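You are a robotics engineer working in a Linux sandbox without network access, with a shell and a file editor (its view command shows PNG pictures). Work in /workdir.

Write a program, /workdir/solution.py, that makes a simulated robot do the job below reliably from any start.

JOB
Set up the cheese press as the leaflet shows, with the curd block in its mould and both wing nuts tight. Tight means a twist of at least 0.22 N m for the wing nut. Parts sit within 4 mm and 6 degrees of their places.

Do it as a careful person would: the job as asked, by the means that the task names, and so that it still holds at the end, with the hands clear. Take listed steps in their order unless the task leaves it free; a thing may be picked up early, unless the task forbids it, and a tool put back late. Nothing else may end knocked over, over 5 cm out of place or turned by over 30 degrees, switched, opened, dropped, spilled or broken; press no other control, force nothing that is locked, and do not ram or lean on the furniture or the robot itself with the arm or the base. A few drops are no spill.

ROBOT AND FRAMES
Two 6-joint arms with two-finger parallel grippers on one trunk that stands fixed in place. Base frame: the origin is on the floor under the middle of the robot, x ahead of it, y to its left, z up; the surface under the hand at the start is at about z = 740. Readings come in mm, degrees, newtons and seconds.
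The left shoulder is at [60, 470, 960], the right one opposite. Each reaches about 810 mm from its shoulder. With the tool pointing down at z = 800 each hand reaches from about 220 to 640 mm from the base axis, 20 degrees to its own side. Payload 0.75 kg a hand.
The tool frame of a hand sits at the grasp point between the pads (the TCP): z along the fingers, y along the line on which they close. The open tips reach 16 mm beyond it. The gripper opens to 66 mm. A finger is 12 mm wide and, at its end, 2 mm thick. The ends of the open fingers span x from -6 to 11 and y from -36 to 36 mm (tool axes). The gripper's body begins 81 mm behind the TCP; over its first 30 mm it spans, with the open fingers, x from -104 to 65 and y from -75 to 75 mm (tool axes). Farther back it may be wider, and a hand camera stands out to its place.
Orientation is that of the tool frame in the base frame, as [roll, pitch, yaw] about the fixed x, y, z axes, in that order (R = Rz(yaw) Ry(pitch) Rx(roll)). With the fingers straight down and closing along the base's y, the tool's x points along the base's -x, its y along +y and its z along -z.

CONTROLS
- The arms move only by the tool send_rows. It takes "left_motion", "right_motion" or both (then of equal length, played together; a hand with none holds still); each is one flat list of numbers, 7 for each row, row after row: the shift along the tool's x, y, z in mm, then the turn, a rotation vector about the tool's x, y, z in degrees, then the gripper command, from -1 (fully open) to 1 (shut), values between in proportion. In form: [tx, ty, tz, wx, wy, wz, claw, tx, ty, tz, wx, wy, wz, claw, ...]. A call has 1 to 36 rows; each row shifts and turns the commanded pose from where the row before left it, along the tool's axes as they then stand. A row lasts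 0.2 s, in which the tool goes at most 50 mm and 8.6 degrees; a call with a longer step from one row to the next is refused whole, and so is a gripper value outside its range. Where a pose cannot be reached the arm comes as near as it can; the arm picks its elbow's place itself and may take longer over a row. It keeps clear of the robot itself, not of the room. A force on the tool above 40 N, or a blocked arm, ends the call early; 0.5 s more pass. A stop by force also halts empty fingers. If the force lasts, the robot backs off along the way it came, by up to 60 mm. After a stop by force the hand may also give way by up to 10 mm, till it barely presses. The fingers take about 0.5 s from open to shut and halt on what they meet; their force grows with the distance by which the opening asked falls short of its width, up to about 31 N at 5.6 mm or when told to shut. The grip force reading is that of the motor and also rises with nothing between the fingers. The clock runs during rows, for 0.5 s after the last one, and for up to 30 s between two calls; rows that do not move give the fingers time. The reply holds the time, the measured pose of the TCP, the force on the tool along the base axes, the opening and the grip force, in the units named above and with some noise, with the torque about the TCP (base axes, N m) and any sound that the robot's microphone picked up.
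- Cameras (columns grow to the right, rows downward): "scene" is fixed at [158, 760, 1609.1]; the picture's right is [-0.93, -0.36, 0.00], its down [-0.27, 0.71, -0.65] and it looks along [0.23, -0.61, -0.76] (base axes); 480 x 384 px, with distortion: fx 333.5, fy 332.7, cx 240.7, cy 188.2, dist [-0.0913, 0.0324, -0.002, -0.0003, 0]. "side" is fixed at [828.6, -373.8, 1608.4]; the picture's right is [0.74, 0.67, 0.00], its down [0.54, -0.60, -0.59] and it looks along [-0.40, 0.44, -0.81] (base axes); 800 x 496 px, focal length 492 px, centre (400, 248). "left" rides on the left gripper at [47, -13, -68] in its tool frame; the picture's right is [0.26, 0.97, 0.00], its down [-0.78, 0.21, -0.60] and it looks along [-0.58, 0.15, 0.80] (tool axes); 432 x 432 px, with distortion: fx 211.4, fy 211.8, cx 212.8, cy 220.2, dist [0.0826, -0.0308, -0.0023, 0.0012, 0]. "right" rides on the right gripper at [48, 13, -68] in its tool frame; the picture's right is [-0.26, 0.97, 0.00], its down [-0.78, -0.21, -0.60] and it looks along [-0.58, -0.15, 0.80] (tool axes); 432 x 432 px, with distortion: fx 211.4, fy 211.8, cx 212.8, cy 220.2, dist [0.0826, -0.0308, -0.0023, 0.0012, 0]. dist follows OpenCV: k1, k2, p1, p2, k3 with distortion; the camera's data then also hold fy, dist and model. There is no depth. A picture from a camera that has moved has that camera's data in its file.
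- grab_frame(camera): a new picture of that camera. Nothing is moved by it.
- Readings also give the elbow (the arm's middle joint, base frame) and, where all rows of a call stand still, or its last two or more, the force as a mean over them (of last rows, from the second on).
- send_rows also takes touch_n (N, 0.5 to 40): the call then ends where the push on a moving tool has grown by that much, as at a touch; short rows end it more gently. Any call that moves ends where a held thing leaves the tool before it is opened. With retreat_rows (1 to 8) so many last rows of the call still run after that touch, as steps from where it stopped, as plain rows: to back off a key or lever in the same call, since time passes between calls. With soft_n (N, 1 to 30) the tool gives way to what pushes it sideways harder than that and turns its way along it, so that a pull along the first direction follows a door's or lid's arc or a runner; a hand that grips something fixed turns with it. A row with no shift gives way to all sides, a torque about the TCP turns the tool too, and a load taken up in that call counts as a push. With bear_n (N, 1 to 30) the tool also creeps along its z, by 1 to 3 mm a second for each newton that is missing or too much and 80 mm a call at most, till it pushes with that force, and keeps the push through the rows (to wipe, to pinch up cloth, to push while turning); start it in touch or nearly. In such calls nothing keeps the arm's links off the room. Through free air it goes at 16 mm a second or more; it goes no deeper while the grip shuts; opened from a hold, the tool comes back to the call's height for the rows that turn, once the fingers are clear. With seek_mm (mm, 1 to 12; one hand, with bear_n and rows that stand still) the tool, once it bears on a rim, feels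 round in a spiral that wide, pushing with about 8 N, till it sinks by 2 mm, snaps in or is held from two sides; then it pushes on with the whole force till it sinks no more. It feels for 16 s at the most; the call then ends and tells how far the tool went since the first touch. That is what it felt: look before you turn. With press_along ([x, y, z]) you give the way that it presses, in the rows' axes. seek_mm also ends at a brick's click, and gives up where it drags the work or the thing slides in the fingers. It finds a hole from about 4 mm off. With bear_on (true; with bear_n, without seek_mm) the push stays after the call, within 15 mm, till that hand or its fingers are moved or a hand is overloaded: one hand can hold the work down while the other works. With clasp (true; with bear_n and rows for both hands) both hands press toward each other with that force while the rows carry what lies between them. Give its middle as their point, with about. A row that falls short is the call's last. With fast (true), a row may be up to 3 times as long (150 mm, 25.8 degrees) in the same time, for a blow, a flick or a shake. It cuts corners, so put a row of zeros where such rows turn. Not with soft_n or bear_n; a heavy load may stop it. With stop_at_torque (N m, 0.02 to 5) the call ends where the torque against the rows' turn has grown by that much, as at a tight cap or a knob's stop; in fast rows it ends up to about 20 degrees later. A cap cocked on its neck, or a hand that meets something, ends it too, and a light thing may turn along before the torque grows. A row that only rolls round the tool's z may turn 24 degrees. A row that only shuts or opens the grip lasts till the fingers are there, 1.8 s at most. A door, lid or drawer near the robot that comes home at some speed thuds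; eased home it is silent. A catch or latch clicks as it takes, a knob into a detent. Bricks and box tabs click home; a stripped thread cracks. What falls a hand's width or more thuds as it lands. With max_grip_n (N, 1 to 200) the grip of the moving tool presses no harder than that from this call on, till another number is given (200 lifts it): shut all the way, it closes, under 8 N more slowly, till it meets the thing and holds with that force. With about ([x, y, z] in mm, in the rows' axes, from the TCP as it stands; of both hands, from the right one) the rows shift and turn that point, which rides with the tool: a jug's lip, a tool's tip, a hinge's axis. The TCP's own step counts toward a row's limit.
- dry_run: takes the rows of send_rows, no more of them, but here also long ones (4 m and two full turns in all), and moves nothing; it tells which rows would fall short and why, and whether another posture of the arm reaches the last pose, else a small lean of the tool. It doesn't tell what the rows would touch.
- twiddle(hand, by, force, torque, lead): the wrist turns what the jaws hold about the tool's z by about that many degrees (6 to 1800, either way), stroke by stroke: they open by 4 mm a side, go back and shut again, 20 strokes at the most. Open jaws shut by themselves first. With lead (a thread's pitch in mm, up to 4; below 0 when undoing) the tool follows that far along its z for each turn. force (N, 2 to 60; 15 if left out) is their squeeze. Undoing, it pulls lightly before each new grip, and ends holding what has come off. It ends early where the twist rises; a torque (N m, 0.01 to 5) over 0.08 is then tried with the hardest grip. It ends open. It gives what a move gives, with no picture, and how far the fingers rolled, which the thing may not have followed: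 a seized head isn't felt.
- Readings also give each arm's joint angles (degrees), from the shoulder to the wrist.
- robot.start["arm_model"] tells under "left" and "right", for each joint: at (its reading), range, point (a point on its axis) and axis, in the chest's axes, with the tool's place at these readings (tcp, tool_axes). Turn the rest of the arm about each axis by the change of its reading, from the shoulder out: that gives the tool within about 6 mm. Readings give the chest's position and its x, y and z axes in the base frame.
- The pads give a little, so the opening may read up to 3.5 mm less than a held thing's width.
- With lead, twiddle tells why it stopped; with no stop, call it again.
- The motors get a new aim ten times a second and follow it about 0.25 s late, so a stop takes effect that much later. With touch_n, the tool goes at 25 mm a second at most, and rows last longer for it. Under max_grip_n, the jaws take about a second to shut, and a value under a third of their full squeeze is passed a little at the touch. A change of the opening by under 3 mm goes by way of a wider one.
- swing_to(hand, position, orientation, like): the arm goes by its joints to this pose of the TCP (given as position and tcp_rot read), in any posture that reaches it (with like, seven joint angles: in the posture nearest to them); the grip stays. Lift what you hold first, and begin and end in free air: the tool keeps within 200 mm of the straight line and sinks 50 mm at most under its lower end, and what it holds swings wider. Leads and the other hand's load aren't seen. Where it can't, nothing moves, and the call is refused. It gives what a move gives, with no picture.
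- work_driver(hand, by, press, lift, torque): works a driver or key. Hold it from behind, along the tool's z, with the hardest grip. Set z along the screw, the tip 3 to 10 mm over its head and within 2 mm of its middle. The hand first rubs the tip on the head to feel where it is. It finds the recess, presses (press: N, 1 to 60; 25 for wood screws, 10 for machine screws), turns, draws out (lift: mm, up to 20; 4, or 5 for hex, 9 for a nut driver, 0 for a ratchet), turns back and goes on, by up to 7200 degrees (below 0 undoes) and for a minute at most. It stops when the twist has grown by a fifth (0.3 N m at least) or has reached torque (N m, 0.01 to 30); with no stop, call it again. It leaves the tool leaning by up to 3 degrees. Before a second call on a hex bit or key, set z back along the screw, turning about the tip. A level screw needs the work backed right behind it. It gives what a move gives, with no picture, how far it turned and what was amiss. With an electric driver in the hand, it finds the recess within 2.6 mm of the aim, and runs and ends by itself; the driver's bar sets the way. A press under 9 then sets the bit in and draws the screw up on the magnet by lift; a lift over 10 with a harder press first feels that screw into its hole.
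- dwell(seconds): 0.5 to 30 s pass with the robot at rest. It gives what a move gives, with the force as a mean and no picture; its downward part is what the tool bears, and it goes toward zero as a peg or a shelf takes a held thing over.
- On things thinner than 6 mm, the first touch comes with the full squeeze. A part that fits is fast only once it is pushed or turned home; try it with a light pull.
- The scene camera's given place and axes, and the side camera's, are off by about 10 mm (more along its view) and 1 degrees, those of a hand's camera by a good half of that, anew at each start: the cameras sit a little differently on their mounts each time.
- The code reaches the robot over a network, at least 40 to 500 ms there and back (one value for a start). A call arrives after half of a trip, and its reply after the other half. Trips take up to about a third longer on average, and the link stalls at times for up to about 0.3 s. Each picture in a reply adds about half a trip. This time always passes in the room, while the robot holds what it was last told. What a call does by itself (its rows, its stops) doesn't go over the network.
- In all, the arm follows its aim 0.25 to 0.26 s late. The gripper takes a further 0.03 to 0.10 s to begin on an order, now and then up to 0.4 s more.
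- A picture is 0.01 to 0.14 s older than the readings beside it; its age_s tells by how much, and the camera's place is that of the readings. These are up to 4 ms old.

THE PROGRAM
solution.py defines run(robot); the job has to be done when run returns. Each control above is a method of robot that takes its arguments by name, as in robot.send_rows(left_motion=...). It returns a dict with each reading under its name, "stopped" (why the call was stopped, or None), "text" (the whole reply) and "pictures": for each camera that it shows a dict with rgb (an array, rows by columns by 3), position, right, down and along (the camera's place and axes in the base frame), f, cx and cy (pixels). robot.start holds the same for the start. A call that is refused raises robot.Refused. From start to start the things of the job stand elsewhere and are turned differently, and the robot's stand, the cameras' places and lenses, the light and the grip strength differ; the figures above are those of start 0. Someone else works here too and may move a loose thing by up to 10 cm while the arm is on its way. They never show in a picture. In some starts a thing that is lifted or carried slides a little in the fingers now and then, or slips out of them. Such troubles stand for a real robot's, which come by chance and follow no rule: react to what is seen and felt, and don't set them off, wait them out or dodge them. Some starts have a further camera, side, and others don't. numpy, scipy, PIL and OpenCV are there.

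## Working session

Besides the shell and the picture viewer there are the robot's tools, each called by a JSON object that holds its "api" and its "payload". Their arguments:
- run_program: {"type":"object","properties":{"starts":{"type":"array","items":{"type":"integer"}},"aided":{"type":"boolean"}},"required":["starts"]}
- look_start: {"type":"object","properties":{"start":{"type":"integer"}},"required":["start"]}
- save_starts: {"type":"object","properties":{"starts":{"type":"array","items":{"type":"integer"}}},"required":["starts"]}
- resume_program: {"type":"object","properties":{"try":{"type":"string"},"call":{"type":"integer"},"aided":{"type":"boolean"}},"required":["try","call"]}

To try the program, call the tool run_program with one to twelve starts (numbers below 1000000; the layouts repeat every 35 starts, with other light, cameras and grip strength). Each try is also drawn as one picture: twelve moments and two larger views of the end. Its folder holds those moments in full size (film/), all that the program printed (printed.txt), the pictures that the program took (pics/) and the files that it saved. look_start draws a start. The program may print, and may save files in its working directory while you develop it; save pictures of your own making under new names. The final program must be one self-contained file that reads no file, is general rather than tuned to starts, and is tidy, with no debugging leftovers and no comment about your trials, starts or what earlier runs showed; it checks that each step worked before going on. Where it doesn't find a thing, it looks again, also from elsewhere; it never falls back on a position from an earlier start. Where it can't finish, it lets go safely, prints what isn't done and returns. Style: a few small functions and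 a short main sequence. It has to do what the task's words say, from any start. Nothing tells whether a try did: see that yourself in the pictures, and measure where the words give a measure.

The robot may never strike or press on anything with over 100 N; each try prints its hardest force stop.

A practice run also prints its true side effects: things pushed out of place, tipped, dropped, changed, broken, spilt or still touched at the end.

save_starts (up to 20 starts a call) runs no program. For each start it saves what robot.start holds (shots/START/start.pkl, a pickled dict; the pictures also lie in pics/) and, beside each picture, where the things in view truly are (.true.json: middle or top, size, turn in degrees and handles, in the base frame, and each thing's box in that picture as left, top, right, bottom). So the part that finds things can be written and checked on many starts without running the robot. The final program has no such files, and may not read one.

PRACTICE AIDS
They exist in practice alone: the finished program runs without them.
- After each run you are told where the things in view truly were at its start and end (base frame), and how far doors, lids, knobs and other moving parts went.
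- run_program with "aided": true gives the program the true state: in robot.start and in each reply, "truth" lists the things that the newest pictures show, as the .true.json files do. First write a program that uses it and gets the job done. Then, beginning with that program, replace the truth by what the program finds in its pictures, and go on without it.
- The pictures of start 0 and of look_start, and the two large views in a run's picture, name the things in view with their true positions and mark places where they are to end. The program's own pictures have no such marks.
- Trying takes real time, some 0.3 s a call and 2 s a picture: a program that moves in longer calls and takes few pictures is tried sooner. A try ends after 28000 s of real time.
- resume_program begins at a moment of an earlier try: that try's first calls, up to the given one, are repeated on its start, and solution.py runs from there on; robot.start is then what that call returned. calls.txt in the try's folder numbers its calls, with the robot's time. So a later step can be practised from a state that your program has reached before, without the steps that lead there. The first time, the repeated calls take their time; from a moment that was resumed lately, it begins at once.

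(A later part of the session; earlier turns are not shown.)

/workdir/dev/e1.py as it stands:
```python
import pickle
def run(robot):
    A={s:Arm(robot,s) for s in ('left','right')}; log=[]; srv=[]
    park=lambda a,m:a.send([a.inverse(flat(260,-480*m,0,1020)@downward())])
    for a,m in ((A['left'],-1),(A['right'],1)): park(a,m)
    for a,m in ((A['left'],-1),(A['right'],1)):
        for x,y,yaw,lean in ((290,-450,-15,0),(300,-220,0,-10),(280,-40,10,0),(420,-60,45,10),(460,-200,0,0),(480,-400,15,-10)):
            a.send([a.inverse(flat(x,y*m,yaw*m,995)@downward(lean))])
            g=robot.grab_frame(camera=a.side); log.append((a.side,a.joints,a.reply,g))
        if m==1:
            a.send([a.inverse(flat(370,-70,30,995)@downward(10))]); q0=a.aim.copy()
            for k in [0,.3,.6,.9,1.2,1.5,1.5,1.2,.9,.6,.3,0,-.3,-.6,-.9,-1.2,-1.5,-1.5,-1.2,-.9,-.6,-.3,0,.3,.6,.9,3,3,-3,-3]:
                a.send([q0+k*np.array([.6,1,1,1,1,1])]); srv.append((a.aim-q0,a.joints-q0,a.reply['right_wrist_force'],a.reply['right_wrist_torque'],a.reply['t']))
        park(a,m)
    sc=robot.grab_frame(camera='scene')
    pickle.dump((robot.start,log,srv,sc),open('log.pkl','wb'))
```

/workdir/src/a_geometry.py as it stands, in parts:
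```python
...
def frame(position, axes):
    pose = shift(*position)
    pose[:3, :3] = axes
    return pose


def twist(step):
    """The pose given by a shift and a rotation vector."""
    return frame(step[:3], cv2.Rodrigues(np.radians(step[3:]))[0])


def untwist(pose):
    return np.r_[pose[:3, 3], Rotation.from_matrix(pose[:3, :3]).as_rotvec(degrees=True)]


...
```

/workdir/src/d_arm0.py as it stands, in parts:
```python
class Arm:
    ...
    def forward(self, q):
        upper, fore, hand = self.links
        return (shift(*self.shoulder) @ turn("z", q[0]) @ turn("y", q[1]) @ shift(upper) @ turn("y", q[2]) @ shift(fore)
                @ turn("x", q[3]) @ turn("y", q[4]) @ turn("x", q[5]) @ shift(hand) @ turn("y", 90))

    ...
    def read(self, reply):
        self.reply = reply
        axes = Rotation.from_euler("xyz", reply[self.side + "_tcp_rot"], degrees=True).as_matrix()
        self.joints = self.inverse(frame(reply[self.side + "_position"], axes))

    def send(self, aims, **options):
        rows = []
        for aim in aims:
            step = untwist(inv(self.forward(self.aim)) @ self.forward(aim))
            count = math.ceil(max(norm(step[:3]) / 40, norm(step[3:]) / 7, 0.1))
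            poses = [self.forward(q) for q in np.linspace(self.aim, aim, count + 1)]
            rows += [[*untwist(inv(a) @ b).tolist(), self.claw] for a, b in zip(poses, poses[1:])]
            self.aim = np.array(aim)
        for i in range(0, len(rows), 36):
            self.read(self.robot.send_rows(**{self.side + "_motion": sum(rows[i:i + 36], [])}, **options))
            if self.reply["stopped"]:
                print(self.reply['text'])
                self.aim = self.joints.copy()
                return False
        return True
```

{"api": "run_program", "payload": {"starts": [0,4,7,9,12,16,18,19,20,26,29,33], "aided": true}}

```text
start 0: the program crashed; ended at 3 s after 2 calls; force stops 0; side effects: none; picture: runs/007_start0/film.png
truly, at the start (base frame, mm): press base middle [501.0, 44.0, 827.0], turned 8.0 degrees; drain grid middle [525.0, 228.0, 746.0], turned -131.0 degrees; cheese mould middle [450.0, 363.0, 765.0], turned 28.0 degrees; curd block middle [459.0, 534.0, 772.0], turned 130.0 degrees; press block middle [301.0, -108.0, 760.0], turned -159.0 degrees; cross bar middle [376.0, -235.0, 749.0], turned -2.0 degrees; spacer sleeve middle [551.0, -316.0, 750.0], turned 72.0 degrees; spacer sleeve middle [250.0, 99.0, 750.0], turned -51.0 degrees; wing nut middle [332.0, 134.0, 752.0], turned -102.0 degrees; wing nut middle [548.0, -208.0, 752.0], turned 49.0 degrees
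truly, at the end (base frame, mm): press base middle [501.0, 44.0, 827.0], turned 8.0 degrees; drain grid middle [525.0, 228.0, 746.0], turned -131.0 degrees; cheese mould middle [450.0, 363.0, 765.0], turned 28.0 degrees; curd block middle [459.0, 534.0, 772.0], turned 130.0 degrees; press block middle [301.0, -108.0, 760.0], turned -159.0 degrees; cross bar middle [376.0, -235.0, 749.0], turned -2.0 degrees; spacer sleeve middle [551.0, -316.0, 750.0], turned 72.0 degrees; spacer sleeve middle [250.0, 99.0, 750.0], turned -51.0 degrees; wing nut middle [332.0, 134.0, 752.0], turned -102.0 degrees; wing nut middle [548.0, -208.0, 752.0], turned 49.0 degrees; curd board middle [533.0, 516.0, 746.0], turned -76.0 degrees
Traceback (most recent call last):
  File "solution.py", line 113, in run
    for a,m in ((A['left'],-1),(A['right'],1)): park(a,m)
                                                ~~~~^^^^^
  File "solution.py", line 112, in <lambda>
    park=lambda a,m:a.send([a.inverse(flat(260,-480*m,0,1020)@downward())])
                    ~~~~~~^^^^^^^^^^^^^^^^^^^^^^^^^^^^^^^^^^^^^^^^^^^^^^^^^
  File "solution.py", line 103, in send
    self.read(self.robot.send_rows(**{self.side + "_motion": sum(rows[i:i + 36], [])}, **options))
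              ~~~~~~~~~~~~~~~~~~~~^^^^^^^^^^^^^^^^^^^^^^^^^^^^^^^^^^^^^^^^^^^^^^^^^^^^^^^^^^^^^^^
Refused: row 1 steps farther than a row can; nothing moved

start 4: the program crashed; ended at 0 s after 1 calls; force stops 0; side effects: none; picture: runs/007_start4/film.png
truly, at the start (base frame, mm): press base middle [480.0, -18.0, 827.0], turned -90.0 degrees; drain grid middle [305.0, 23.0, 746.0], turned -117.0 degrees; cheese mould middle [423.0, 225.0, 765.0], turned 166.0 degrees; curd block middle [494.0, 482.0, 767.0], turned 1.0 degrees; press block middle [476.0, -233.0, 760.0], turned 49.0 degrees; cross bar middle [602.0, -1.0, 749.0], turned -86.0 degrees; spacer sleeve middle [284.0, -150.0, 750.0], turned -58.0 degrees; spacer sleeve middle [606.0, -325.0, 750.0], turned -2.0 degrees; wing nut middle [489.0, -363.0, 752.0], turned 24.0 degrees; wing nut middle [328.0, -307.0, 752.0], turned 166.0 degrees
truly, at the end (base frame, mm): press base middle [480.0, -18.0, 827.0], turned -90.0 degrees; drain grid middle [305.0, 23.0, 746.0], turned -117.0 degrees; cheese mould middle [423.0, 225.0, 765.0], turned 166.0 degrees; curd block middle [494.0, 482.0, 767.0], turned 1.0 degrees; press block middle [476.0, -233.0, 760.0], turned 49.0 degrees; cross bar middle [602.0, -1.0, 749.0], turned -86.0 degrees; spacer sleeve middle [284.0, -150.0, 750.0], turned -58.0 degrees; spacer sleeve middle [606.0, -325.0, 750.0], turned -2.0 degrees; wing nut middle [489.0, -363.0, 752.0], turned 24.0 degrees; wing nut middle [328.0, -307.0, 752.0], turned 166.0 degrees
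Traceback (most recent call last):
  File "solution.py", line 113, in run
    for a,m in ((A['left'],-1),(A['right'],1)): park(a,m)
                                                ~~~~^^^^^
  File "solution.py", line 112, in <lambda>
    park=lambda a,m:a.send([a.inverse(flat(260,-480*m,0,1020)@downward())])
                    ~~~~~~^^^^^^^^^^^^^^^^^^^^^^^^^^^^^^^^^^^^^^^^^^^^^^^^^
  File "solution.py", line 103, in send
    self.read(self.robot.send_rows(**{self.side + "_motion": sum(rows[i:i + 36], [])}, **options))
              ~~~~~~~~~~~~~~~~~~~~^^^^^^^^^^^^^^^^^^^^^^^^^^^^^^^^^^^^^^^^^^^^^^^^^^^^^^^^^^^^^^^
Refused: row 1 steps farther than a row can; nothing moved

start 7: the program crashed; ended at 3 s after 2 calls; force stops 0; side effects: none; picture: runs/007_start7/film.png
truly, at the start (base frame, mm): press base middle [496.0, 85.0, 827.0], turned -94.0 degrees; drain grid middle [534.0, 346.0, 746.0], turned 164.0 degrees; cheese mould middle [395.0, 318.0, 765.0], turned 28.0 degrees; curd block middle [536.0, 288.0, 768.0], turned 30.0 degrees; press block middle [530.0, -289.0, 760.0], turned 14.0 degrees; cross bar middle [705.0, -195.0, 749.0], turned 91.0 degrees; spacer sleeve middle [408.0, -87.0, 750.0], turned 23.0 degrees; spacer sleeve middle [462.0, -164.0, 750.0], turned 89.0 degrees; wing nut middle [346.0, 199.0, 752.0], turned -3.0 degrees; wing nut middle [395.0, -190.0, 752.0], turned 66.0 degrees; curd board middle [470.0, 470.0, 746.0], turned -90.0 degrees; leaflet middle [720.0, 193.0, 873.0], turned -86.0 degrees
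truly, at the end (base frame, mm): press base middle [496.0, 85.0, 827.0], turned -94.0 degrees; drain grid middle [534.0, 346.0, 746.0], turned 164.0 degrees; cheese mould middle [395.0, 318.0, 765.0], turned 28.0 degrees; curd block middle [536.0, 288.0, 768.0], turned 30.0 degrees; press block middle [530.0, -289.0, 760.0], turned 14.0 degrees; cross bar middle [705.0, -195.0, 749.0], turned 91.0 degrees; spacer sleeve middle [408.0, -87.0, 750.0], turned 23.0 degrees; spacer sleeve middle [462.0, -164.0, 750.0], turned 89.0 degrees; wing nut middle [346.0, 199.0, 752.0], turned -3.0 degrees; wing nut middle [395.0, -190.0, 752.0], turned 66.0 degrees; curd board middle [470.0, 470.0, 746.0], turned -90.0 degrees
Traceback (most recent call last):
  File "solution.py", line 113, in run
    for a,m in ((A['left'],-1),(A['right'],1)): park(a,m)
                                                ~~~~^^^^^
  File "solution.py", line 112, in <lambda>
    park=lambda a,m:a.send([a.inverse(flat(260,-480*m,0,1020)@downward())])
                    ~~~~~~^^^^^^^^^^^^^^^^^^^^^^^^^^^^^^^^^^^^^^^^^^^^^^^^^
  File "solution.py", line 103, in send
    self.read(self.robot.send_rows(**{self.side + "_motion": sum(rows[i:i + 36], [])}, **options))
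              ~~~~~~~~~~~~~~~~~~~~^^^^^^^^^^^^^^^^^^^^^^^^^^^^^^^^^^^^^^^^^^^^^^^^^^^^^^^^^^^^^^^
Refused: row 1 steps farther than a row can; nothing moved

start 9: the program crashed; ended at 0 s after 1 calls; force stops 0; side effects: none; picture: runs/007_start9/film.png
truly, at the start (base frame, mm): press base middle [428.0, -19.0, 827.0], turned -44.0 degrees; drain grid middle [547.0, 215.0, 746.0], turned -112.0 degrees; cheese mould middle [417.0, 257.0, 765.0], turned 10.0 degrees; curd block middle [545.0, 205.0, 772.0], turned -139.0 degrees; press block middle [449.0, -232.0, 760.0], turned -87.0 degrees; cross bar middle [414.0, -475.0, 749.0], turned 131.0 degrees; spacer sleeve middle [607.0, -57.0, 750.0], turned 118.0 degrees; spacer sleeve middle [388.0, -206.0, 750.0], turned -129.0 degrees; wing nut middle [561.0, -252.0, 752.0], turned 10.0 degrees; wing nut middle [316.0, -233.0, 752.0], turned 12.0 degrees
truly, at the end (base frame, mm): press base middle [428.0, -19.0, 827.0], turned -44.0 degrees; drain grid middle [547.0, 215.0, 746.0], turned -112.0 degrees; cheese mould middle [417.0, 257.0, 765.0], turned 10.0 degrees; curd block middle [545.0, 205.0, 772.0], turned -139.0 degrees; press block middle [449.0, -232.0, 760.0], turned -87.0 degrees; cross bar middle [414.0, -475.0, 749.0], turned 131.0 degrees; spacer sleeve middle [607.0, -57.0, 750.0], turned 118.0 degrees; spacer sleeve middle [388.0, -206.0, 750.0], turned -129.0 degrees; wing nut middle [561.0, -252.0, 752.0], turned 10.0 degrees; wing nut middle [316.0, -233.0, 752.0], turned 12.0 degrees
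Traceback (most recent call last):
  File "solution.py", line 113, in run
    for a,m in ((A['left'],-1),(A['right'],1)): park(a,m)
                                                ~~~~^^^^^
  File "solution.py", line 112, in <lambda>
    park=lambda a,m:a.send([a.inverse(flat(260,-480*m,0,1020)@downward())])
                    ~~~~~~^^^^^^^^^^^^^^^^^^^^^^^^^^^^^^^^^^^^^^^^^^^^^^^^^
  File "solution.py", line 103, in send
    self.read(self.robot.send_rows(**{self.side + "_motion": sum(rows[i:i + 36], [])}, **options))
              ~~~~~~~~~~~~~~~~~~~~^^^^^^^^^^^^^^^^^^^^^^^^^^^^^^^^^^^^^^^^^^^^^^^^^^^^^^^^^^^^^^^
Refused: row 1 steps farther than a row can; nothing moved

start 12: the program crashed; ended at 0 s after 1 calls; force stops 0; side effects: none; picture: runs/007_start12/film.png
truly, at the start (base frame, mm): press base middle [338.0, -15.0, 827.0], turned -174.0 degrees; drain grid middle [510.0, 151.0, 746.0], turned -70.0 degrees; cheese mould middle [339.0, 142.0, 765.0], turned 19.0 degrees; curd block middle [502.0, 334.0, 768.0], turned 75.0 degrees; press block middle [603.0, -59.0, 760.0], turned 89.0 degrees; cross bar middle [674.0, -306.0, 749.0], turned -47.0 degrees; spacer sleeve middle [372.0, -189.0, 750.0], turned -82.0 degrees; spacer sleeve middle [402.0, -254.0, 750.0], turned -150.0 degrees; wing nut middle [426.0, -381.0, 752.0], turned 128.0 degrees; wing nut middle [509.0, -221.0, 752.0], turned 56.0 degrees
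truly, at the end (base frame, mm): press base middle [338.0, -15.0, 827.0], turned -174.0 degrees; drain grid middle [510.0, 151.0, 746.0], turned -70.0 degrees; cheese mould middle [339.0, 142.0, 765.0], turned 19.0 degrees; curd block middle [502.0, 334.0, 768.0], turned 75.0 degrees; press block middle [603.0, -59.0, 760.0], turned 89.0 degrees; cross bar middle [674.0, -306.0, 749.0], turned -47.0 degrees; spacer sleeve middle [372.0, -189.0, 750.0], turned -82.0 degrees; spacer sleeve middle [402.0, -254.0, 750.0], turned -150.0 degrees; wing nut middle [426.0, -381.0, 752.0], turned 128.0 degrees; wing nut middle [509.0, -221.0, 752.0], turned 56.0 degrees
Traceback (most recent call last):
  File "solution.py", line 113, in run
    for a,m in ((A['left'],-1),(A['right'],1)): park(a,m)
                                                ~~~~^^^^^
  File "solution.py", line 112, in <lambda>
    park=lambda a,m:a.send([a.inverse(flat(260,-480*m,0,1020)@downward())])
                    ~~~~~~^^^^^^^^^^^^^^^^^^^^^^^^^^^^^^^^^^^^^^^^^^^^^^^^^
  File "solution.py", line 103, in send
    self.read(self.robot.send_rows(**{self.side + "_motion": sum(rows[i:i + 36], [])}, **options))
              ~~~~~~~~~~~~~~~~~~~~^^^^^^^^^^^^^^^^^^^^^^^^^^^^^^^^^^^^^^^^^^^^^^^^^^^^^^^^^^^^^^^
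Refused: row 1 steps farther than a row can; nothing moved

start 16: the program crashed; ended at 0 s after 1 calls; force stops 0; side effects: none; picture: runs/007_start16/film.png
truly, at the start (base frame, mm): press base middle [436.0, 149.0, 827.0], turned 177.0 degrees; drain grid middle [407.0, 326.0, 746.0], turned -173.0 degrees; cheese mould middle [641.0, 81.0, 765.0], turned 102.0 degrees; curd block middle [316.0, 344.0, 767.0], turned -45.0 degrees; press block middle [510.0, -310.0, 760.0], turned -172.0 degrees; cross bar middle [639.0, -170.0, 749.0], turned 95.0 degrees; spacer sleeve middle [507.0, -127.0, 750.0], turned -107.0 degrees; spacer sleeve middle [398.0, -330.0, 750.0], turned 134.0 degrees; wing nut middle [424.0, -65.0, 752.0], turned -140.0 degrees; wing nut middle [428.0, 11.0, 752.0], turned 11.0 degrees
truly, at the end (base frame, mm): press base middle [436.0, 149.0, 827.0], turned 177.0 degrees; drain grid middle [407.0, 326.0, 746.0], turned -173.0 degrees; cheese mould middle [641.0, 81.0, 765.0], turned 102.0 degrees; curd block middle [316.0, 344.0, 767.0], turned -45.0 degrees; press block middle [510.0, -310.0, 760.0], turned -172.0 degrees; cross bar middle [639.0, -170.0, 749.0], turned 95.0 degrees; spacer sleeve middle [507.0, -127.0, 750.0], turned -107.0 degrees; spacer sleeve middle [398.0, -330.0, 750.0], turned 134.0 degrees; wing nut middle [424.0, -65.0, 752.0], turned -140.0 degrees; wing nut middle [428.0, 11.0, 752.0], turned 11.0 degrees
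Traceback (most recent call last):
  File "solution.py", line 113, in run
    for a,m in ((A['left'],-1),(A['right'],1)): park(a,m)
                                                ~~~~^^^^^
  File "solution.py", line 112, in <lambda>
    park=lambda a,m:a.send([a.inverse(flat(260,-480*m,0,1020)@downward())])
                    ~~~~~~^^^^^^^^^^^^^^^^^^^^^^^^^^^^^^^^^^^^^^^^^^^^^^^^^
  File "solution.py", line 103, in send
    self.read(self.robot.send_rows(**{self.side + "_motion": sum(rows[i:i + 36], [])}, **options))
              ~~~~~~~~~~~~~~~~~~~~^^^^^^^^^^^^^^^^^^^^^^^^^^^^^^^^^^^^^^^^^^^^^^^^^^^^^^^^^^^^^^^
Refused: row 1 steps farther than a row can; nothing moved

start 18: the program crashed; ended at 0 s after 1 calls; force stops 0; side effects: none; picture: runs/007_start18/film.png
truly, at the start (base frame, mm): press base middle [407.0, -52.0, 827.0], turned -121.0 degrees; drain grid middle [651.0, 237.0, 746.0], turned 84.0 degrees; cheese mould middle [446.0, 168.0, 765.0], turned -143.0 degrees; curd block middle [641.0, 159.0, 766.0], turned 164.0 degrees; press block middle [642.0, -100.0, 760.0], turned -71.0 degrees; cross bar middle [674.0, -432.0, 749.0], turned -47.0 degrees; spacer sleeve middle [410.0, -337.0, 750.0], turned 49.0 degrees; spacer sleeve middle [300.0, -298.0, 750.0], turned -94.0 degrees; wing nut middle [367.0, -245.0, 752.0], turned 47.0 degrees; wing nut middle [478.0, -295.0, 752.0], turned 175.0 degrees
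truly, at the end (base frame, mm): press base middle [407.0, -52.0, 827.0], turned -121.0 degrees; drain grid middle [651.0, 237.0, 746.0], turned 84.0 degrees; cheese mould middle [446.0, 168.0, 765.0], turned -143.0 degrees; curd block middle [641.0, 159.0, 766.0], turned 164.0 degrees; press block middle [642.0, -100.0, 760.0], turned -71.0 degrees; cross bar middle [674.0, -432.0, 749.0], turned -47.0 degrees; spacer sleeve middle [410.0, -337.0, 750.0], turned 49.0 degrees; spacer sleeve middle [300.0, -298.0, 750.0], turned -94.0 degrees; wing nut middle [367.0, -245.0, 752.0], turned 47.0 degrees; wing nut middle [478.0, -295.0, 752.0], turned 175.0 degrees
Traceback (most recent call last):
  File "solution.py", line 113, in run
    for a,m in ((A['left'],-1),(A['right'],1)): park(a,m)
                                                ~~~~^^^^^
  File "solution.py", line 112, in <lambda>
    park=lambda a,m:a.send([a.inverse(flat(260,-480*m,0,1020)@downward())])
                    ~~~~~~^^^^^^^^^^^^^^^^^^^^^^^^^^^^^^^^^^^^^^^^^^^^^^^^^
  File "solution.py", line 103, in send
    self.read(self.robot.send_rows(**{self.side + "_motion": sum(rows[i:i + 36], [])}, **options))
              ~~~~~~~~~~~~~~~~~~~~^^^^^^^^^^^^^^^^^^^^^^^^^^^^^^^^^^^^^^^^^^^^^^^^^^^^^^^^^^^^^^^
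Refused: row 1 steps farther than a row can; nothing moved

start 19: the program crashed; ended at 59 s after 59 calls; force stops 0; side effects: none; picture: runs/007_start19/film.png
truly, at the start (base frame, mm): press base middle [580.0, 120.0, 827.0], turned -90.0 degrees; drain grid middle [611.0, 346.0, 746.0], turned -168.0 degrees; cheese mould middle [336.0, 286.0, 765.0], turned -66.0 degrees; curd block middle [650.0, 365.0, 772.0], turned -154.0 degrees; press block middle [401.0, 90.0, 760.0], turned -124.0 degrees; cross bar middle [720.0, -172.0, 749.0], turned -43.0 degrees; spacer sleeve middle [422.0, -127.0, 750.0], turned -150.0 degrees; spacer sleeve middle [454.0, -232.0, 750.0], turned -54.0 degrees; wing nut middle [576.0, -202.0, 752.0], turned -73.0 degrees; wing nut middle [700.0, 211.0, 752.0], turned -103.0 degrees; curd board middle [570.0, 470.0, 746.0], turned -90.0 degrees
truly, at the end (base frame, mm): press base middle [580.0, 120.0, 827.0], turned -90.0 degrees; drain grid middle [611.0, 346.0, 746.0], turned -168.0 degrees; cheese mould middle [336.0, 286.0, 765.0], turned -66.0 degrees; curd block middle [650.0, 365.0, 772.0], turned -154.0 degrees; press block middle [401.0, 90.0, 760.0], turned -124.0 degrees; cross bar middle [720.0, -172.0, 749.0], turned -43.0 degrees; spacer sleeve middle [422.0, -127.0, 750.0], turned -150.0 degrees; spacer sleeve middle [454.0, -232.0, 750.0], turned -54.0 degrees; wing nut middle [576.0, -202.0, 752.0], turned -73.0 degrees; wing nut middle [700.0, 211.0, 752.0], turned -103.0 degrees; curd board middle [570.0, 470.0, 746.0], turned -90.0 degrees
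Traceback (most recent call last):
  File "solution.py", line 122, in run
    park(a,m)
    ~~~~^^^^^
  File "solution.py", line 112, in <lambda>
    park=lambda a,m:a.send([a.inverse(flat(260,-480*m,0,1020)@downward())])
                    ~~~~~~^^^^^^^^^^^^^^^^^^^^^^^^^^^^^^^^^^^^^^^^^^^^^^^^^
  File "solution.py", line 103, in send
    self.read(self.robot.send_rows(**{self.side + "_motion": sum(rows[i:i + 36], [])}, **options))
              ~~~~~~~~~~~~~~~~~~~~^^^^^^^^^^^^^^^^^^^^^^^^^^^^^^^^^^^^^^^^^^^^^^^^^^^^^^^^^^^^^^^
Refused: row 1 steps farther than a row can; nothing moved

start 20: the program crashed; ended at 0 s after 1 calls; force stops 0; side effects: none; picture: runs/007_start20/film.png
truly, at the start (base frame, mm): press base middle [521.0, 40.0, 827.0], turned -86.0 degrees; drain grid middle [589.0, 241.0, 746.0], turned 168.0 degrees; cheese mould middle [317.0, 120.0, 765.0], turned -46.0 degrees; curd block middle [519.0, 403.0, 772.0], turned 10.0 degrees; press block middle [640.0, -294.0, 760.0], turned 121.0 degrees; cross bar middle [501.0, -152.0, 749.0], turned -165.0 degrees; spacer sleeve middle [402.0, -320.0, 750.0], turned 96.0 degrees; spacer sleeve middle [361.0, -326.0, 750.0], turned 170.0 degrees; wing nut middle [260.0, -134.0, 752.0], turned 56.0 degrees; wing nut middle [369.0, 6.0, 752.0], turned 8.0 degrees; curd board middle [560.0, 387.0, 746.0], turned -102.0 degrees
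truly, at the end (base frame, mm): press base middle [521.0, 40.0, 827.0], turned -86.0 degrees; drain grid middle [589.0, 241.0, 746.0], turned 168.0 degrees; cheese mould middle [317.0, 120.0, 765.0], turned -46.0 degrees; curd block middle [519.0, 403.0, 772.0], turned 10.0 degrees; press block middle [640.0, -294.0, 760.0], turned 121.0 degrees; cross bar middle [501.0, -152.0, 749.0], turned -165.0 degrees; spacer sleeve middle [402.0, -320.0, 750.0], turned 96.0 degrees; spacer sleeve middle [361.0, -326.0, 750.0], turned 170.0 degrees; wing nut middle [260.0, -134.0, 752.0], turned 56.0 degrees; wing nut middle [369.0, 6.0, 752.0], turned 8.0 degrees; curd board middle [560.0, 387.0, 746.0], turned -102.0 degrees
Traceback (most recent call last):
  File "solution.py", line 113, in run
    for a,m in ((A['left'],-1),(A['right'],1)): park(a,m)
                                                ~~~~^^^^^
  File "solution.py", line 112, in <lambda>
    park=lambda a,m:a.send([a.inverse(flat(260,-480*m,0,1020)@downward())])
                    ~~~~~~^^^^^^^^^^^^^^^^^^^^^^^^^^^^^^^^^^^^^^^^^^^^^^^^^
  File "solution.py", line 103, in send
    self.read(self.robot.send_rows(**{self.side + "_motion": sum(rows[i:i + 36], [])}, **options))
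              ~~~~~~~~~~~~~~~~~~~~^^^^^^^^^^^^^^^^^^^^^^^^^^^^^^^^^^^^^^^^^^^^^^^^^^^^^^^^^^^^^^^
Refused: row 1 steps farther than a row can; nothing moved

start 26: the program crashed; ended at 3 s after 2 calls; force stops 0; side effects: none; picture: runs/007_start26/film.png
truly, at the start (base frame, mm): press base middle [519.0, 45.0, 827.0], turned -78.0 degrees; drain grid middle [607.0, 298.0, 746.0], turned 101.0 degrees; cheese mould middle [481.0, 293.0, 765.0], turned 92.0 degrees; curd block middle [514.0, 522.0, 767.0], turned -69.0 degrees; press block middle [379.0, -344.0, 760.0], turned -154.0 degrees; cross bar middle [656.0, -272.0, 749.0], turned 114.0 degrees; spacer sleeve middle [434.0, -199.0, 750.0], turned -135.0 degrees; spacer sleeve middle [494.0, -174.0, 750.0], turned 164.0 degrees; wing nut middle [335.0, 92.0, 752.0], turned -19.0 degrees; wing nut middle [687.0, 108.0, 752.0], turned 110.0 degrees; curd board middle [468.0, 445.0, 746.0], turned -106.0 degrees
truly, at the end (base frame, mm): press base middle [519.0, 45.0, 827.0], turned -78.0 degrees; drain grid middle [607.0, 298.0, 746.0], turned 101.0 degrees; cheese mould middle [481.0, 293.0, 765.0], turned 92.0 degrees; curd block middle [514.0, 522.0, 767.0], turned -69.0 degrees; press block middle [379.0, -344.0, 760.0], turned -154.0 degrees; cross bar middle [656.0, -272.0, 749.0], turned 114.0 degrees; spacer sleeve middle [434.0, -199.0, 750.0], turned -135.0 degrees; spacer sleeve middle [494.0, -174.0, 750.0], turned 164.0 degrees; wing nut middle [335.0, 92.0, 752.0], turned -19.0 degrees; wing nut middle [687.0, 108.0, 752.0], turned 110.0 degrees; curd board middle [468.0, 445.0, 746.0], turned -106.0 degrees
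Traceback (most recent call last):
  File "solution.py", line 113, in run
    for a,m in ((A['left'],-1),(A['right'],1)): park(a,m)
                                                ~~~~^^^^^
  File "solution.py", line 112, in <lambda>
    park=lambda a,m:a.send([a.inverse(flat(260,-480*m,0,1020)@downward())])
                    ~~~~~~^^^^^^^^^^^^^^^^^^^^^^^^^^^^^^^^^^^^^^^^^^^^^^^^^
  File "solution.py", line 103, in send
    self.read(self.robot.send_rows(**{self.side + "_motion": sum(rows[i:i + 36], [])}, **options))
              ~~~~~~~~~~~~~~~~~~~~^^^^^^^^^^^^^^^^^^^^^^^^^^^^^^^^^^^^^^^^^^^^^^^^^^^^^^^^^^^^^^^
Refused: row 1 steps farther than a row can; nothing moved

start 29: the program crashed; ended at 0 s after 1 calls; force stops 0; side effects: none; picture: runs/007_start29/film.png
truly, at the start (base frame, mm): press base middle [529.0, -9.0, 827.0], turned 96.0 degrees; drain grid middle [586.0, 198.0, 746.0], turned -87.0 degrees; cheese mould middle [364.0, 216.0, 765.0], turned 122.0 degrees; curd block middle [605.0, 194.0, 772.0], turned 92.0 degrees; press block middle [345.0, -45.0, 760.0], turned 143.0 degrees; cross bar middle [648.0, -312.0, 749.0], turned -91.0 degrees; spacer sleeve middle [467.0, -328.0, 750.0], turned -159.0 degrees; spacer sleeve middle [544.0, -286.0, 750.0], turned -69.0 degrees; wing nut middle [506.0, -236.0, 752.0], turned -17.0 degrees; wing nut middle [686.0, -107.0, 752.0], turned 112.0 degrees; curd board middle [520.0, 370.0, 746.0], turned -90.0 degrees
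truly, at the end (base frame, mm): press base middle [529.0, -9.0, 827.0], turned 96.0 degrees; drain grid middle [586.0, 198.0, 746.0], turned -87.0 degrees; cheese mould middle [364.0, 216.0, 765.0], turned 122.0 degrees; curd block middle [605.0, 194.0, 772.0], turned 92.0 degrees; press block middle [345.0, -45.0, 760.0], turned 143.0 degrees; cross bar middle [648.0, -312.0, 749.0], turned -91.0 degrees; spacer sleeve middle [467.0, -328.0, 750.0], turned -159.0 degrees; spacer sleeve middle [544.0, -286.0, 750.0], turned -69.0 degrees; wing nut middle [506.0, -236.0, 752.0], turned -17.0 degrees; wing nut middle [686.0, -107.0, 752.0], turned 112.0 degrees; curd board middle [520.0, 370.0, 746.0], turned -90.0 degrees
Traceback (most recent call last):
  File "solution.py", line 113, in run
    for a,m in ((A['left'],-1),(A['right'],1)): park(a,m)
                                                ~~~~^^^^^
  File "solution.py", line 112, in <lambda>
    park=lambda a,m:a.send([a.inverse(flat(260,-480*m,0,1020)@downward())])
                    ~~~~~~^^^^^^^^^^^^^^^^^^^^^^^^^^^^^^^^^^^^^^^^^^^^^^^^^
  File "solution.py", line 103, in send
    self.read(self.robot.send_rows(**{self.side + "_motion": sum(rows[i:i + 36], [])}, **options))
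              ~~~~~~~~~~~~~~~~~~~~^^^^^^^^^^^^^^^^^^^^^^^^^^^^^^^^^^^^^^^^^^^^^^^^^^^^^^^^^^^^^^^
Refused: row 1 steps farther than a row can; nothing moved

start 33: the program crashed; ended at 77 s after 59 calls; force stops 0; side effects: none; picture: runs/007_start33/film.png
truly, at the start (base frame, mm): press base middle [426.0, 59.0, 827.0], turned 167.0 degrees; drain grid middle [632.0, 158.0, 746.0], turned -89.0 degrees; cheese mould middle [413.0, 269.0, 765.0], turned -66.0 degrees; curd block middle [662.0, 367.0, 767.0], turned 93.0 degrees; press block middle [343.0, -433.0, 760.0], turned 1.0 degrees; cross bar middle [422.0, -134.0, 749.0], turned -2.0 degrees; spacer sleeve middle [596.0, -287.0, 750.0], turned 83.0 degrees; spacer sleeve middle [239.0, -182.0, 750.0], turned -154.0 degrees; wing nut middle [499.0, -243.0, 752.0], turned -77.0 degrees; wing nut middle [434.0, -240.0, 752.0], turned -44.0 degrees
truly, at the end (base frame, mm): press base middle [426.0, 59.0, 827.0], turned 167.0 degrees; drain grid middle [632.0, 158.0, 746.0], turned -89.0 degrees; cheese mould middle [413.0, 269.0, 765.0], turned -66.0 degrees; curd block middle [662.0, 367.0, 767.0], turned 93.0 degrees; press block middle [343.0, -433.0, 760.0], turned 1.0 degrees; cross bar middle [422.0, -134.0, 749.0], turned -2.0 degrees; spacer sleeve middle [596.0, -287.0, 750.0], turned 83.0 degrees; spacer sleeve middle [239.0, -182.0, 750.0], turned -154.0 degrees; wing nut middle [499.0, -243.0, 752.0], turned -77.0 degrees; wing nut middle [434.0, -240.0, 752.0], turned -44.0 degrees; curd board middle [560.0, 379.0, 746.0], turned -117.0 degrees
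Traceback (most recent call last):
  File "solution.py", line 122, in run
    park(a,m)
    ~~~~^^^^^
  File "solution.py", line 112, in <lambda>
    park=lambda a,m:a.send([a.inverse(flat(260,-480*m,0,1020)@downward())])
                    ~~~~~~^^^^^^^^^^^^^^^^^^^^^^^^^^^^^^^^^^^^^^^^^^^^^^^^^
  File "solution.py", line 103, in send
    self.read(self.robot.send_rows(**{self.side + "_motion": sum(rows[i:i + 36], [])}, **options))
              ~~~~~~~~~~~~~~~~~~~~^^^^^^^^^^^^^^^^^^^^^^^^^^^^^^^^^^^^^^^^^^^^^^^^^^^^^^^^^^^^^^^
Refused: row 1 steps farther than a row can; nothing moved
```

```bash
cd /workdir; python3 - <<'E'
s=open('src/d_arm0.py').read()
old=s[s.index("            step = untwist(inv(self.forward(self.aim))"):s.index("            self.aim = np.array(aim)")]
new='''            steps = self.steps(self.aim, aim, 6)
            count = math.ceil(6 * max(norm(steps[:, :3], axis=1).max() / 42, norm(steps[:, 3:], axis=1).max() / 7.5, 0.01))
            rows += [[*step, self.claw] for step in self.steps(self.aim, aim, count).tolist()]
'''
s=s.replace(old,new).replace("    def send(self",'''    def steps(self, start, end, count):
        poses = [self.forward(q) for q in np.linspace(start, end, count + 1)]
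        return np.array([untwist(inv(a) @ b) for a, b in zip(poses, poses[1:])])

    def send(self''')
open('src/d_arm0.py','w').write(s)
E
cat src/a_geometry.py src/d_arm0.py dev/e1.py > solution.py
cat > dev/mock0.py <<'E'
import pickle,numpy as np,sys,os
exec(open('/workdir/solution.py').read())
class R:
    def __init__(s,n):
        s.start=pickle.load(open(f'/workdir/shots/{n}/start.pkl','rb')); s.r=dict(s.start)
    def send_rows(s,**k):
        for h in ('left','right'):
            if h+'_motion' in k:
                T=frame(s.r[h+'_position'],Rotation.from_euler('xyz',s.r[h+'_tcp_rot'],degrees=True).as_matrix())
                rows=np.reshape(k[h+'_motion'],(-1,7)); assert 0<len(rows)<=36
                for r in rows:
                    assert norm(r[:3])<=50 and norm(r[3:6])<=8.6,r; T=T@twist(r[:6])
                s.r[h+'_position']=T[:3,3]; s.r[h+'_tcp_rot']=Rotation.from_matrix(T[:3,:3]).as_euler('xyz',degrees=True)
        return dict(s.r)
    def grab_frame(s,camera): return s.start
os.chdir('/tmp')
for n in range(35): run(R(n))
print('ok')
E
python3 dev/mock0.py; rm -rf runs/007*
```

```text
ok
```

{"api": "run_program", "payload": {"starts": [4,7,12,16,18,19,20,29], "aided": true}}

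```text
start 4: the program ran to its end; ended at 75 s after 60 calls; force stops 0; side effects: none; picture: runs/008_start4/film.png
truly, at the start (base frame, mm): press base middle [480.0, -18.0, 827.0], turned -90.0 degrees; drain grid middle [305.0, 23.0, 746.0], turned -117.0 degrees; cheese mould middle [423.0, 225.0, 765.0], turned 166.0 degrees; curd block middle [494.0, 482.0, 767.0], turned 1.0 degrees; press block middle [476.0, -233.0, 760.0], turned 49.0 degrees; cross bar middle [602.0, -1.0, 749.0], turned -86.0 degrees; spacer sleeve middle [284.0, -150.0, 750.0], turned -58.0 degrees; spacer sleeve middle [606.0, -325.0, 750.0], turned -2.0 degrees; wing nut middle [489.0, -363.0, 752.0], turned 24.0 degrees; wing nut middle [328.0, -307.0, 752.0], turned 166.0 degrees
truly, at the end (base frame, mm): press base middle [480.0, -18.0, 827.0], turned -90.0 degrees; drain grid middle [305.0, 23.0, 746.0], turned -117.0 degrees; cheese mould middle [423.0, 225.0, 765.0], turned 166.0 degrees; curd block middle [494.0, 482.0, 767.0], turned 1.0 degrees; press block middle [476.0, -233.0, 760.0], turned 49.0 degrees; cross bar middle [602.0, -1.0, 749.0], turned -86.0 degrees; spacer sleeve middle [284.0, -150.0, 750.0], turned -58.0 degrees; spacer sleeve middle [606.0, -325.0, 750.0], turned -2.0 degrees; wing nut middle [489.0, -363.0, 752.0], turned 24.0 degrees; wing nut middle [328.0, -307.0, 752.0], turned 166.0 degrees; curd board middle [550.0, 407.0, 746.0], turned -102.0 degrees

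start 7: the program ran to its end; ended at 82 s after 60 calls; force stops 0; side effects: none; picture: runs/008_start7/film.png
truly, at the start (base frame, mm): press base middle [496.0, 85.0, 827.0], turned -94.0 degrees; drain grid middle [534.0, 346.0, 746.0], turned 164.0 degrees; cheese mould middle [395.0, 318.0, 765.0], turned 28.0 degrees; curd block middle [536.0, 288.0, 768.0], turned 30.0 degrees; press block middle [530.0, -289.0, 760.0], turned 14.0 degrees; cross bar middle [705.0, -195.0, 749.0], turned 91.0 degrees; spacer sleeve middle [408.0, -87.0, 750.0], turned 23.0 degrees; spacer sleeve middle [462.0, -164.0, 750.0], turned 89.0 degrees; wing nut middle [346.0, 199.0, 752.0], turned -3.0 degrees; wing nut middle [395.0, -190.0, 752.0], turned 66.0 degrees; curd board middle [470.0, 470.0, 746.0], turned -90.0 degrees; leaflet middle [720.0, 193.0, 873.0], turned -86.0 degrees
truly, at the end (base frame, mm): press base middle [496.0, 85.0, 827.0], turned -94.0 degrees; drain grid middle [534.0, 346.0, 746.0], turned 164.0 degrees; cheese mould middle [395.0, 318.0, 765.0], turned 28.0 degrees; curd block middle [536.0, 288.0, 768.0], turned 30.0 degrees; press block middle [530.0, -289.0, 760.0], turned 14.0 degrees; cross bar middle [705.0, -195.0, 749.0], turned 91.0 degrees; spacer sleeve middle [408.0, -87.0, 750.0], turned 23.0 degrees; spacer sleeve middle [462.0, -164.0, 750.0], turned 89.0 degrees; wing nut middle [346.0, 199.0, 752.0], turned -3.0 degrees; wing nut middle [395.0, -190.0, 752.0], turned 66.0 degrees; curd board middle [470.0, 470.0, 746.0], turned -90.0 degrees

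start 12: the program ran to its end; ended at 72 s after 60 calls; force stops 0; side effects: none; picture: runs/008_start12/film.png
truly, at the start (base frame, mm): press base middle [338.0, -15.0, 827.0], turned -174.0 degrees; drain grid middle [510.0, 151.0, 746.0], turned -70.0 degrees; cheese mould middle [339.0, 142.0, 765.0], turned 19.0 degrees; curd block middle [502.0, 334.0, 768.0], turned 75.0 degrees; press block middle [603.0, -59.0, 760.0], turned 89.0 degrees; cross bar middle [674.0, -306.0, 749.0], turned -47.0 degrees; spacer sleeve middle [372.0, -189.0, 750.0], turned -82.0 degrees; spacer sleeve middle [402.0, -254.0, 750.0], turned -150.0 degrees; wing nut middle [426.0, -381.0, 752.0], turned 128.0 degrees; wing nut middle [509.0, -221.0, 752.0], turned 56.0 degrees
truly, at the end (base frame, mm): press base middle [338.0, -15.0, 827.0], turned -174.0 degrees; drain grid middle [510.0, 151.0, 746.0], turned -70.0 degrees; cheese mould middle [339.0, 142.0, 765.0], turned 19.0 degrees; curd block middle [502.0, 334.0, 768.0], turned 75.0 degrees; press block middle [603.0, -59.0, 760.0], turned 89.0 degrees; cross bar middle [674.0, -306.0, 749.0], turned -47.0 degrees; spacer sleeve middle [372.0, -189.0, 750.0], turned -82.0 degrees; spacer sleeve middle [402.0, -254.0, 750.0], turned -150.0 degrees; wing nut middle [426.0, -381.0, 752.0], turned 128.0 degrees; wing nut middle [509.0, -221.0, 752.0], turned 56.0 degrees

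start 16: the program ran to its end; ended at 63 s after 60 calls; force stops 0; side effects: none; picture: runs/008_start16/film.png
truly, at the start (base frame, mm): press base middle [436.0, 149.0, 827.0], turned 177.0 degrees; drain grid middle [407.0, 326.0, 746.0], turned -173.0 degrees; cheese mould middle [641.0, 81.0, 765.0], turned 102.0 degrees; curd block middle [316.0, 344.0, 767.0], turned -45.0 degrees; press block middle [510.0, -310.0, 760.0], turned -172.0 degrees; cross bar middle [639.0, -170.0, 749.0], turned 95.0 degrees; spacer sleeve middle [507.0, -127.0, 750.0], turned -107.0 degrees; spacer sleeve middle [398.0, -330.0, 750.0], turned 134.0 degrees; wing nut middle [424.0, -65.0, 752.0], turned -140.0 degrees; wing nut middle [428.0, 11.0, 752.0], turned 11.0 degrees
truly, at the end (base frame, mm): press base middle [436.0, 149.0, 827.0], turned 177.0 degrees; drain grid middle [407.0, 326.0, 746.0], turned -173.0 degrees; cheese mould middle [641.0, 81.0, 765.0], turned 102.0 degrees; curd block middle [316.0, 344.0, 767.0], turned -45.0 degrees; press block middle [510.0, -310.0, 760.0], turned -172.0 degrees; cross bar middle [639.0, -170.0, 749.0], turned 95.0 degrees; spacer sleeve middle [507.0, -127.0, 750.0], turned -107.0 degrees; wing nut middle [424.0, -65.0, 752.0], turned -140.0 degrees; wing nut middle [428.0, 11.0, 752.0], turned 11.0 degrees; curd board middle [520.0, 470.0, 746.0], turned -90.0 degrees

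start 18: the program ran to its end; ended at 58 s after 60 calls; force stops 0; side effects: none; picture: runs/008_start18/film.png
truly, at the start (base frame, mm): press base middle [407.0, -52.0, 827.0], turned -121.0 degrees; drain grid middle [651.0, 237.0, 746.0], turned 84.0 degrees; cheese mould middle [446.0, 168.0, 765.0], turned -143.0 degrees; curd block middle [641.0, 159.0, 766.0], turned 164.0 degrees; press block middle [642.0, -100.0, 760.0], turned -71.0 degrees; cross bar middle [674.0, -432.0, 749.0], turned -47.0 degrees; spacer sleeve middle [410.0, -337.0, 750.0], turned 49.0 degrees; spacer sleeve middle [300.0, -298.0, 750.0], turned -94.0 degrees; wing nut middle [367.0, -245.0, 752.0], turned 47.0 degrees; wing nut middle [478.0, -295.0, 752.0], turned 175.0 degrees
truly, at the end (base frame, mm): press base middle [407.0, -52.0, 827.0], turned -121.0 degrees; drain grid middle [651.0, 237.0, 746.0], turned 84.0 degrees; cheese mould middle [446.0, 168.0, 765.0], turned -143.0 degrees; curd block middle [641.0, 159.0, 766.0], turned 164.0 degrees; press block middle [642.0, -100.0, 760.0], turned -71.0 degrees; cross bar middle [674.0, -432.0, 749.0], turned -47.0 degrees; spacer sleeve middle [410.0, -337.0, 750.0], turned 49.0 degrees; spacer sleeve middle [300.0, -298.0, 750.0], turned -94.0 degrees; wing nut middle [367.0, -245.0, 752.0], turned 47.0 degrees; wing nut middle [478.0, -295.0, 752.0], turned 175.0 degrees; curd board middle [520.0, 320.0, 746.0], turned -90.0 degrees

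start 19: the program ran to its end; ended at 64 s after 60 calls; force stops 0; side effects: none; picture: runs/008_start19/film.png
truly, at the start (base frame, mm): press base middle [580.0, 120.0, 827.0], turned -90.0 degrees; drain grid middle [611.0, 346.0, 746.0], turned -168.0 degrees; cheese mould middle [336.0, 286.0, 765.0], turned -66.0 degrees; curd block middle [650.0, 365.0, 772.0], turned -154.0 degrees; press block middle [401.0, 90.0, 760.0], turned -124.0 degrees; cross bar middle [720.0, -172.0, 749.0], turned -43.0 degrees; spacer sleeve middle [422.0, -127.0, 750.0], turned -150.0 degrees; spacer sleeve middle [454.0, -232.0, 750.0], turned -54.0 degrees; wing nut middle [576.0, -202.0, 752.0], turned -73.0 degrees; wing nut middle [700.0, 211.0, 752.0], turned -103.0 degrees; curd board middle [570.0, 470.0, 746.0], turned -90.0 degrees
truly, at the end (base frame, mm): press base middle [580.0, 120.0, 827.0], turned -90.0 degrees; drain grid middle [611.0, 346.0, 746.0], turned -168.0 degrees; cheese mould middle [336.0, 286.0, 765.0], turned -66.0 degrees; curd block middle [650.0, 365.0, 772.0], turned -154.0 degrees; press block middle [401.0, 90.0, 760.0], turned -124.0 degrees; cross bar middle [720.0, -172.0, 749.0], turned -43.0 degrees; spacer sleeve middle [422.0, -127.0, 750.0], turned -150.0 degrees; spacer sleeve middle [454.0, -232.0, 750.0], turned -54.0 degrees; wing nut middle [576.0, -202.0, 752.0], turned -73.0 degrees; wing nut middle [700.0, 211.0, 752.0], turned -103.0 degrees; curd board middle [570.0, 470.0, 746.0], turned -90.0 degrees

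start 20: the program ran to its end; ended at 61 s after 60 calls; force stops 0; side effects: none; picture: runs/008_start20/film.png
truly, at the start (base frame, mm): press base middle [521.0, 40.0, 827.0], turned -86.0 degrees; drain grid middle [589.0, 241.0, 746.0], turned 168.0 degrees; cheese mould middle [317.0, 120.0, 765.0], turned -46.0 degrees; curd block middle [519.0, 403.0, 772.0], turned 10.0 degrees; press block middle [640.0, -294.0, 760.0], turned 121.0 degrees; cross bar middle [501.0, -152.0, 749.0], turned -165.0 degrees; spacer sleeve middle [402.0, -320.0, 750.0], turned 96.0 degrees; spacer sleeve middle [361.0, -326.0, 750.0], turned 170.0 degrees; wing nut middle [260.0, -134.0, 752.0], turned 56.0 degrees; wing nut middle [369.0, 6.0, 752.0], turned 8.0 degrees; curd board middle [560.0, 387.0, 746.0], turned -102.0 degrees
truly, at the end (base frame, mm): press base middle [521.0, 40.0, 827.0], turned -86.0 degrees; drain grid middle [589.0, 241.0, 746.0], turned 168.0 degrees; cheese mould middle [317.0, 120.0, 765.0], turned -46.0 degrees; curd block middle [519.0, 403.0, 772.0], turned 10.0 degrees; press block middle [640.0, -294.0, 760.0], turned 121.0 degrees; cross bar middle [501.0, -152.0, 749.0], turned -165.0 degrees; spacer sleeve middle [402.0, -320.0, 750.0], turned 96.0 degrees; spacer sleeve middle [361.0, -326.0, 750.0], turned 170.0 degrees; wing nut middle [260.0, -134.0, 752.0], turned 56.0 degrees; wing nut middle [369.0, 6.0, 752.0], turned 8.0 degrees; curd board middle [560.0, 387.0, 746.0], turned -102.0 degrees

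start 29: the program ran to its end; ended at 58 s after 60 calls; force stops 0; side effects: none; picture: runs/008_start29/film.png
truly, at the start (base frame, mm): press base middle [529.0, -9.0, 827.0], turned 96.0 degrees; drain grid middle [586.0, 198.0, 746.0], turned -87.0 degrees; cheese mould middle [364.0, 216.0, 765.0], turned 122.0 degrees; curd block middle [605.0, 194.0, 772.0], turned 92.0 degrees; press block middle [345.0, -45.0, 760.0], turned 143.0 degrees; cross bar middle [648.0, -312.0, 749.0], turned -91.0 degrees; spacer sleeve middle [467.0, -328.0, 750.0], turned -159.0 degrees; spacer sleeve middle [544.0, -286.0, 750.0], turned -69.0 degrees; wing nut middle [506.0, -236.0, 752.0], turned -17.0 degrees; wing nut middle [686.0, -107.0, 752.0], turned 112.0 degrees; curd board middle [520.0, 370.0, 746.0], turned -90.0 degrees
truly, at the end (base frame, mm): press base middle [529.0, -9.0, 827.0], turned 96.0 degrees; drain grid middle [586.0, 198.0, 746.0], turned -87.0 degrees; cheese mould middle [364.0, 216.0, 765.0], turned 122.0 degrees; curd block middle [605.0, 194.0, 772.0], turned 92.0 degrees; press block middle [345.0, -45.0, 760.0], turned 143.0 degrees; cross bar middle [648.0, -312.0, 749.0], turned -91.0 degrees; spacer sleeve middle [467.0, -328.0, 750.0], turned -159.0 degrees; spacer sleeve middle [544.0, -286.0, 750.0], turned -69.0 degrees; wing nut middle [506.0, -236.0, 752.0], turned -17.0 degrees; wing nut middle [686.0, -107.0, 752.0], turned 112.0 degrees; curd board middle [520.0, 370.0, 746.0], turned -90.0 degrees
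```

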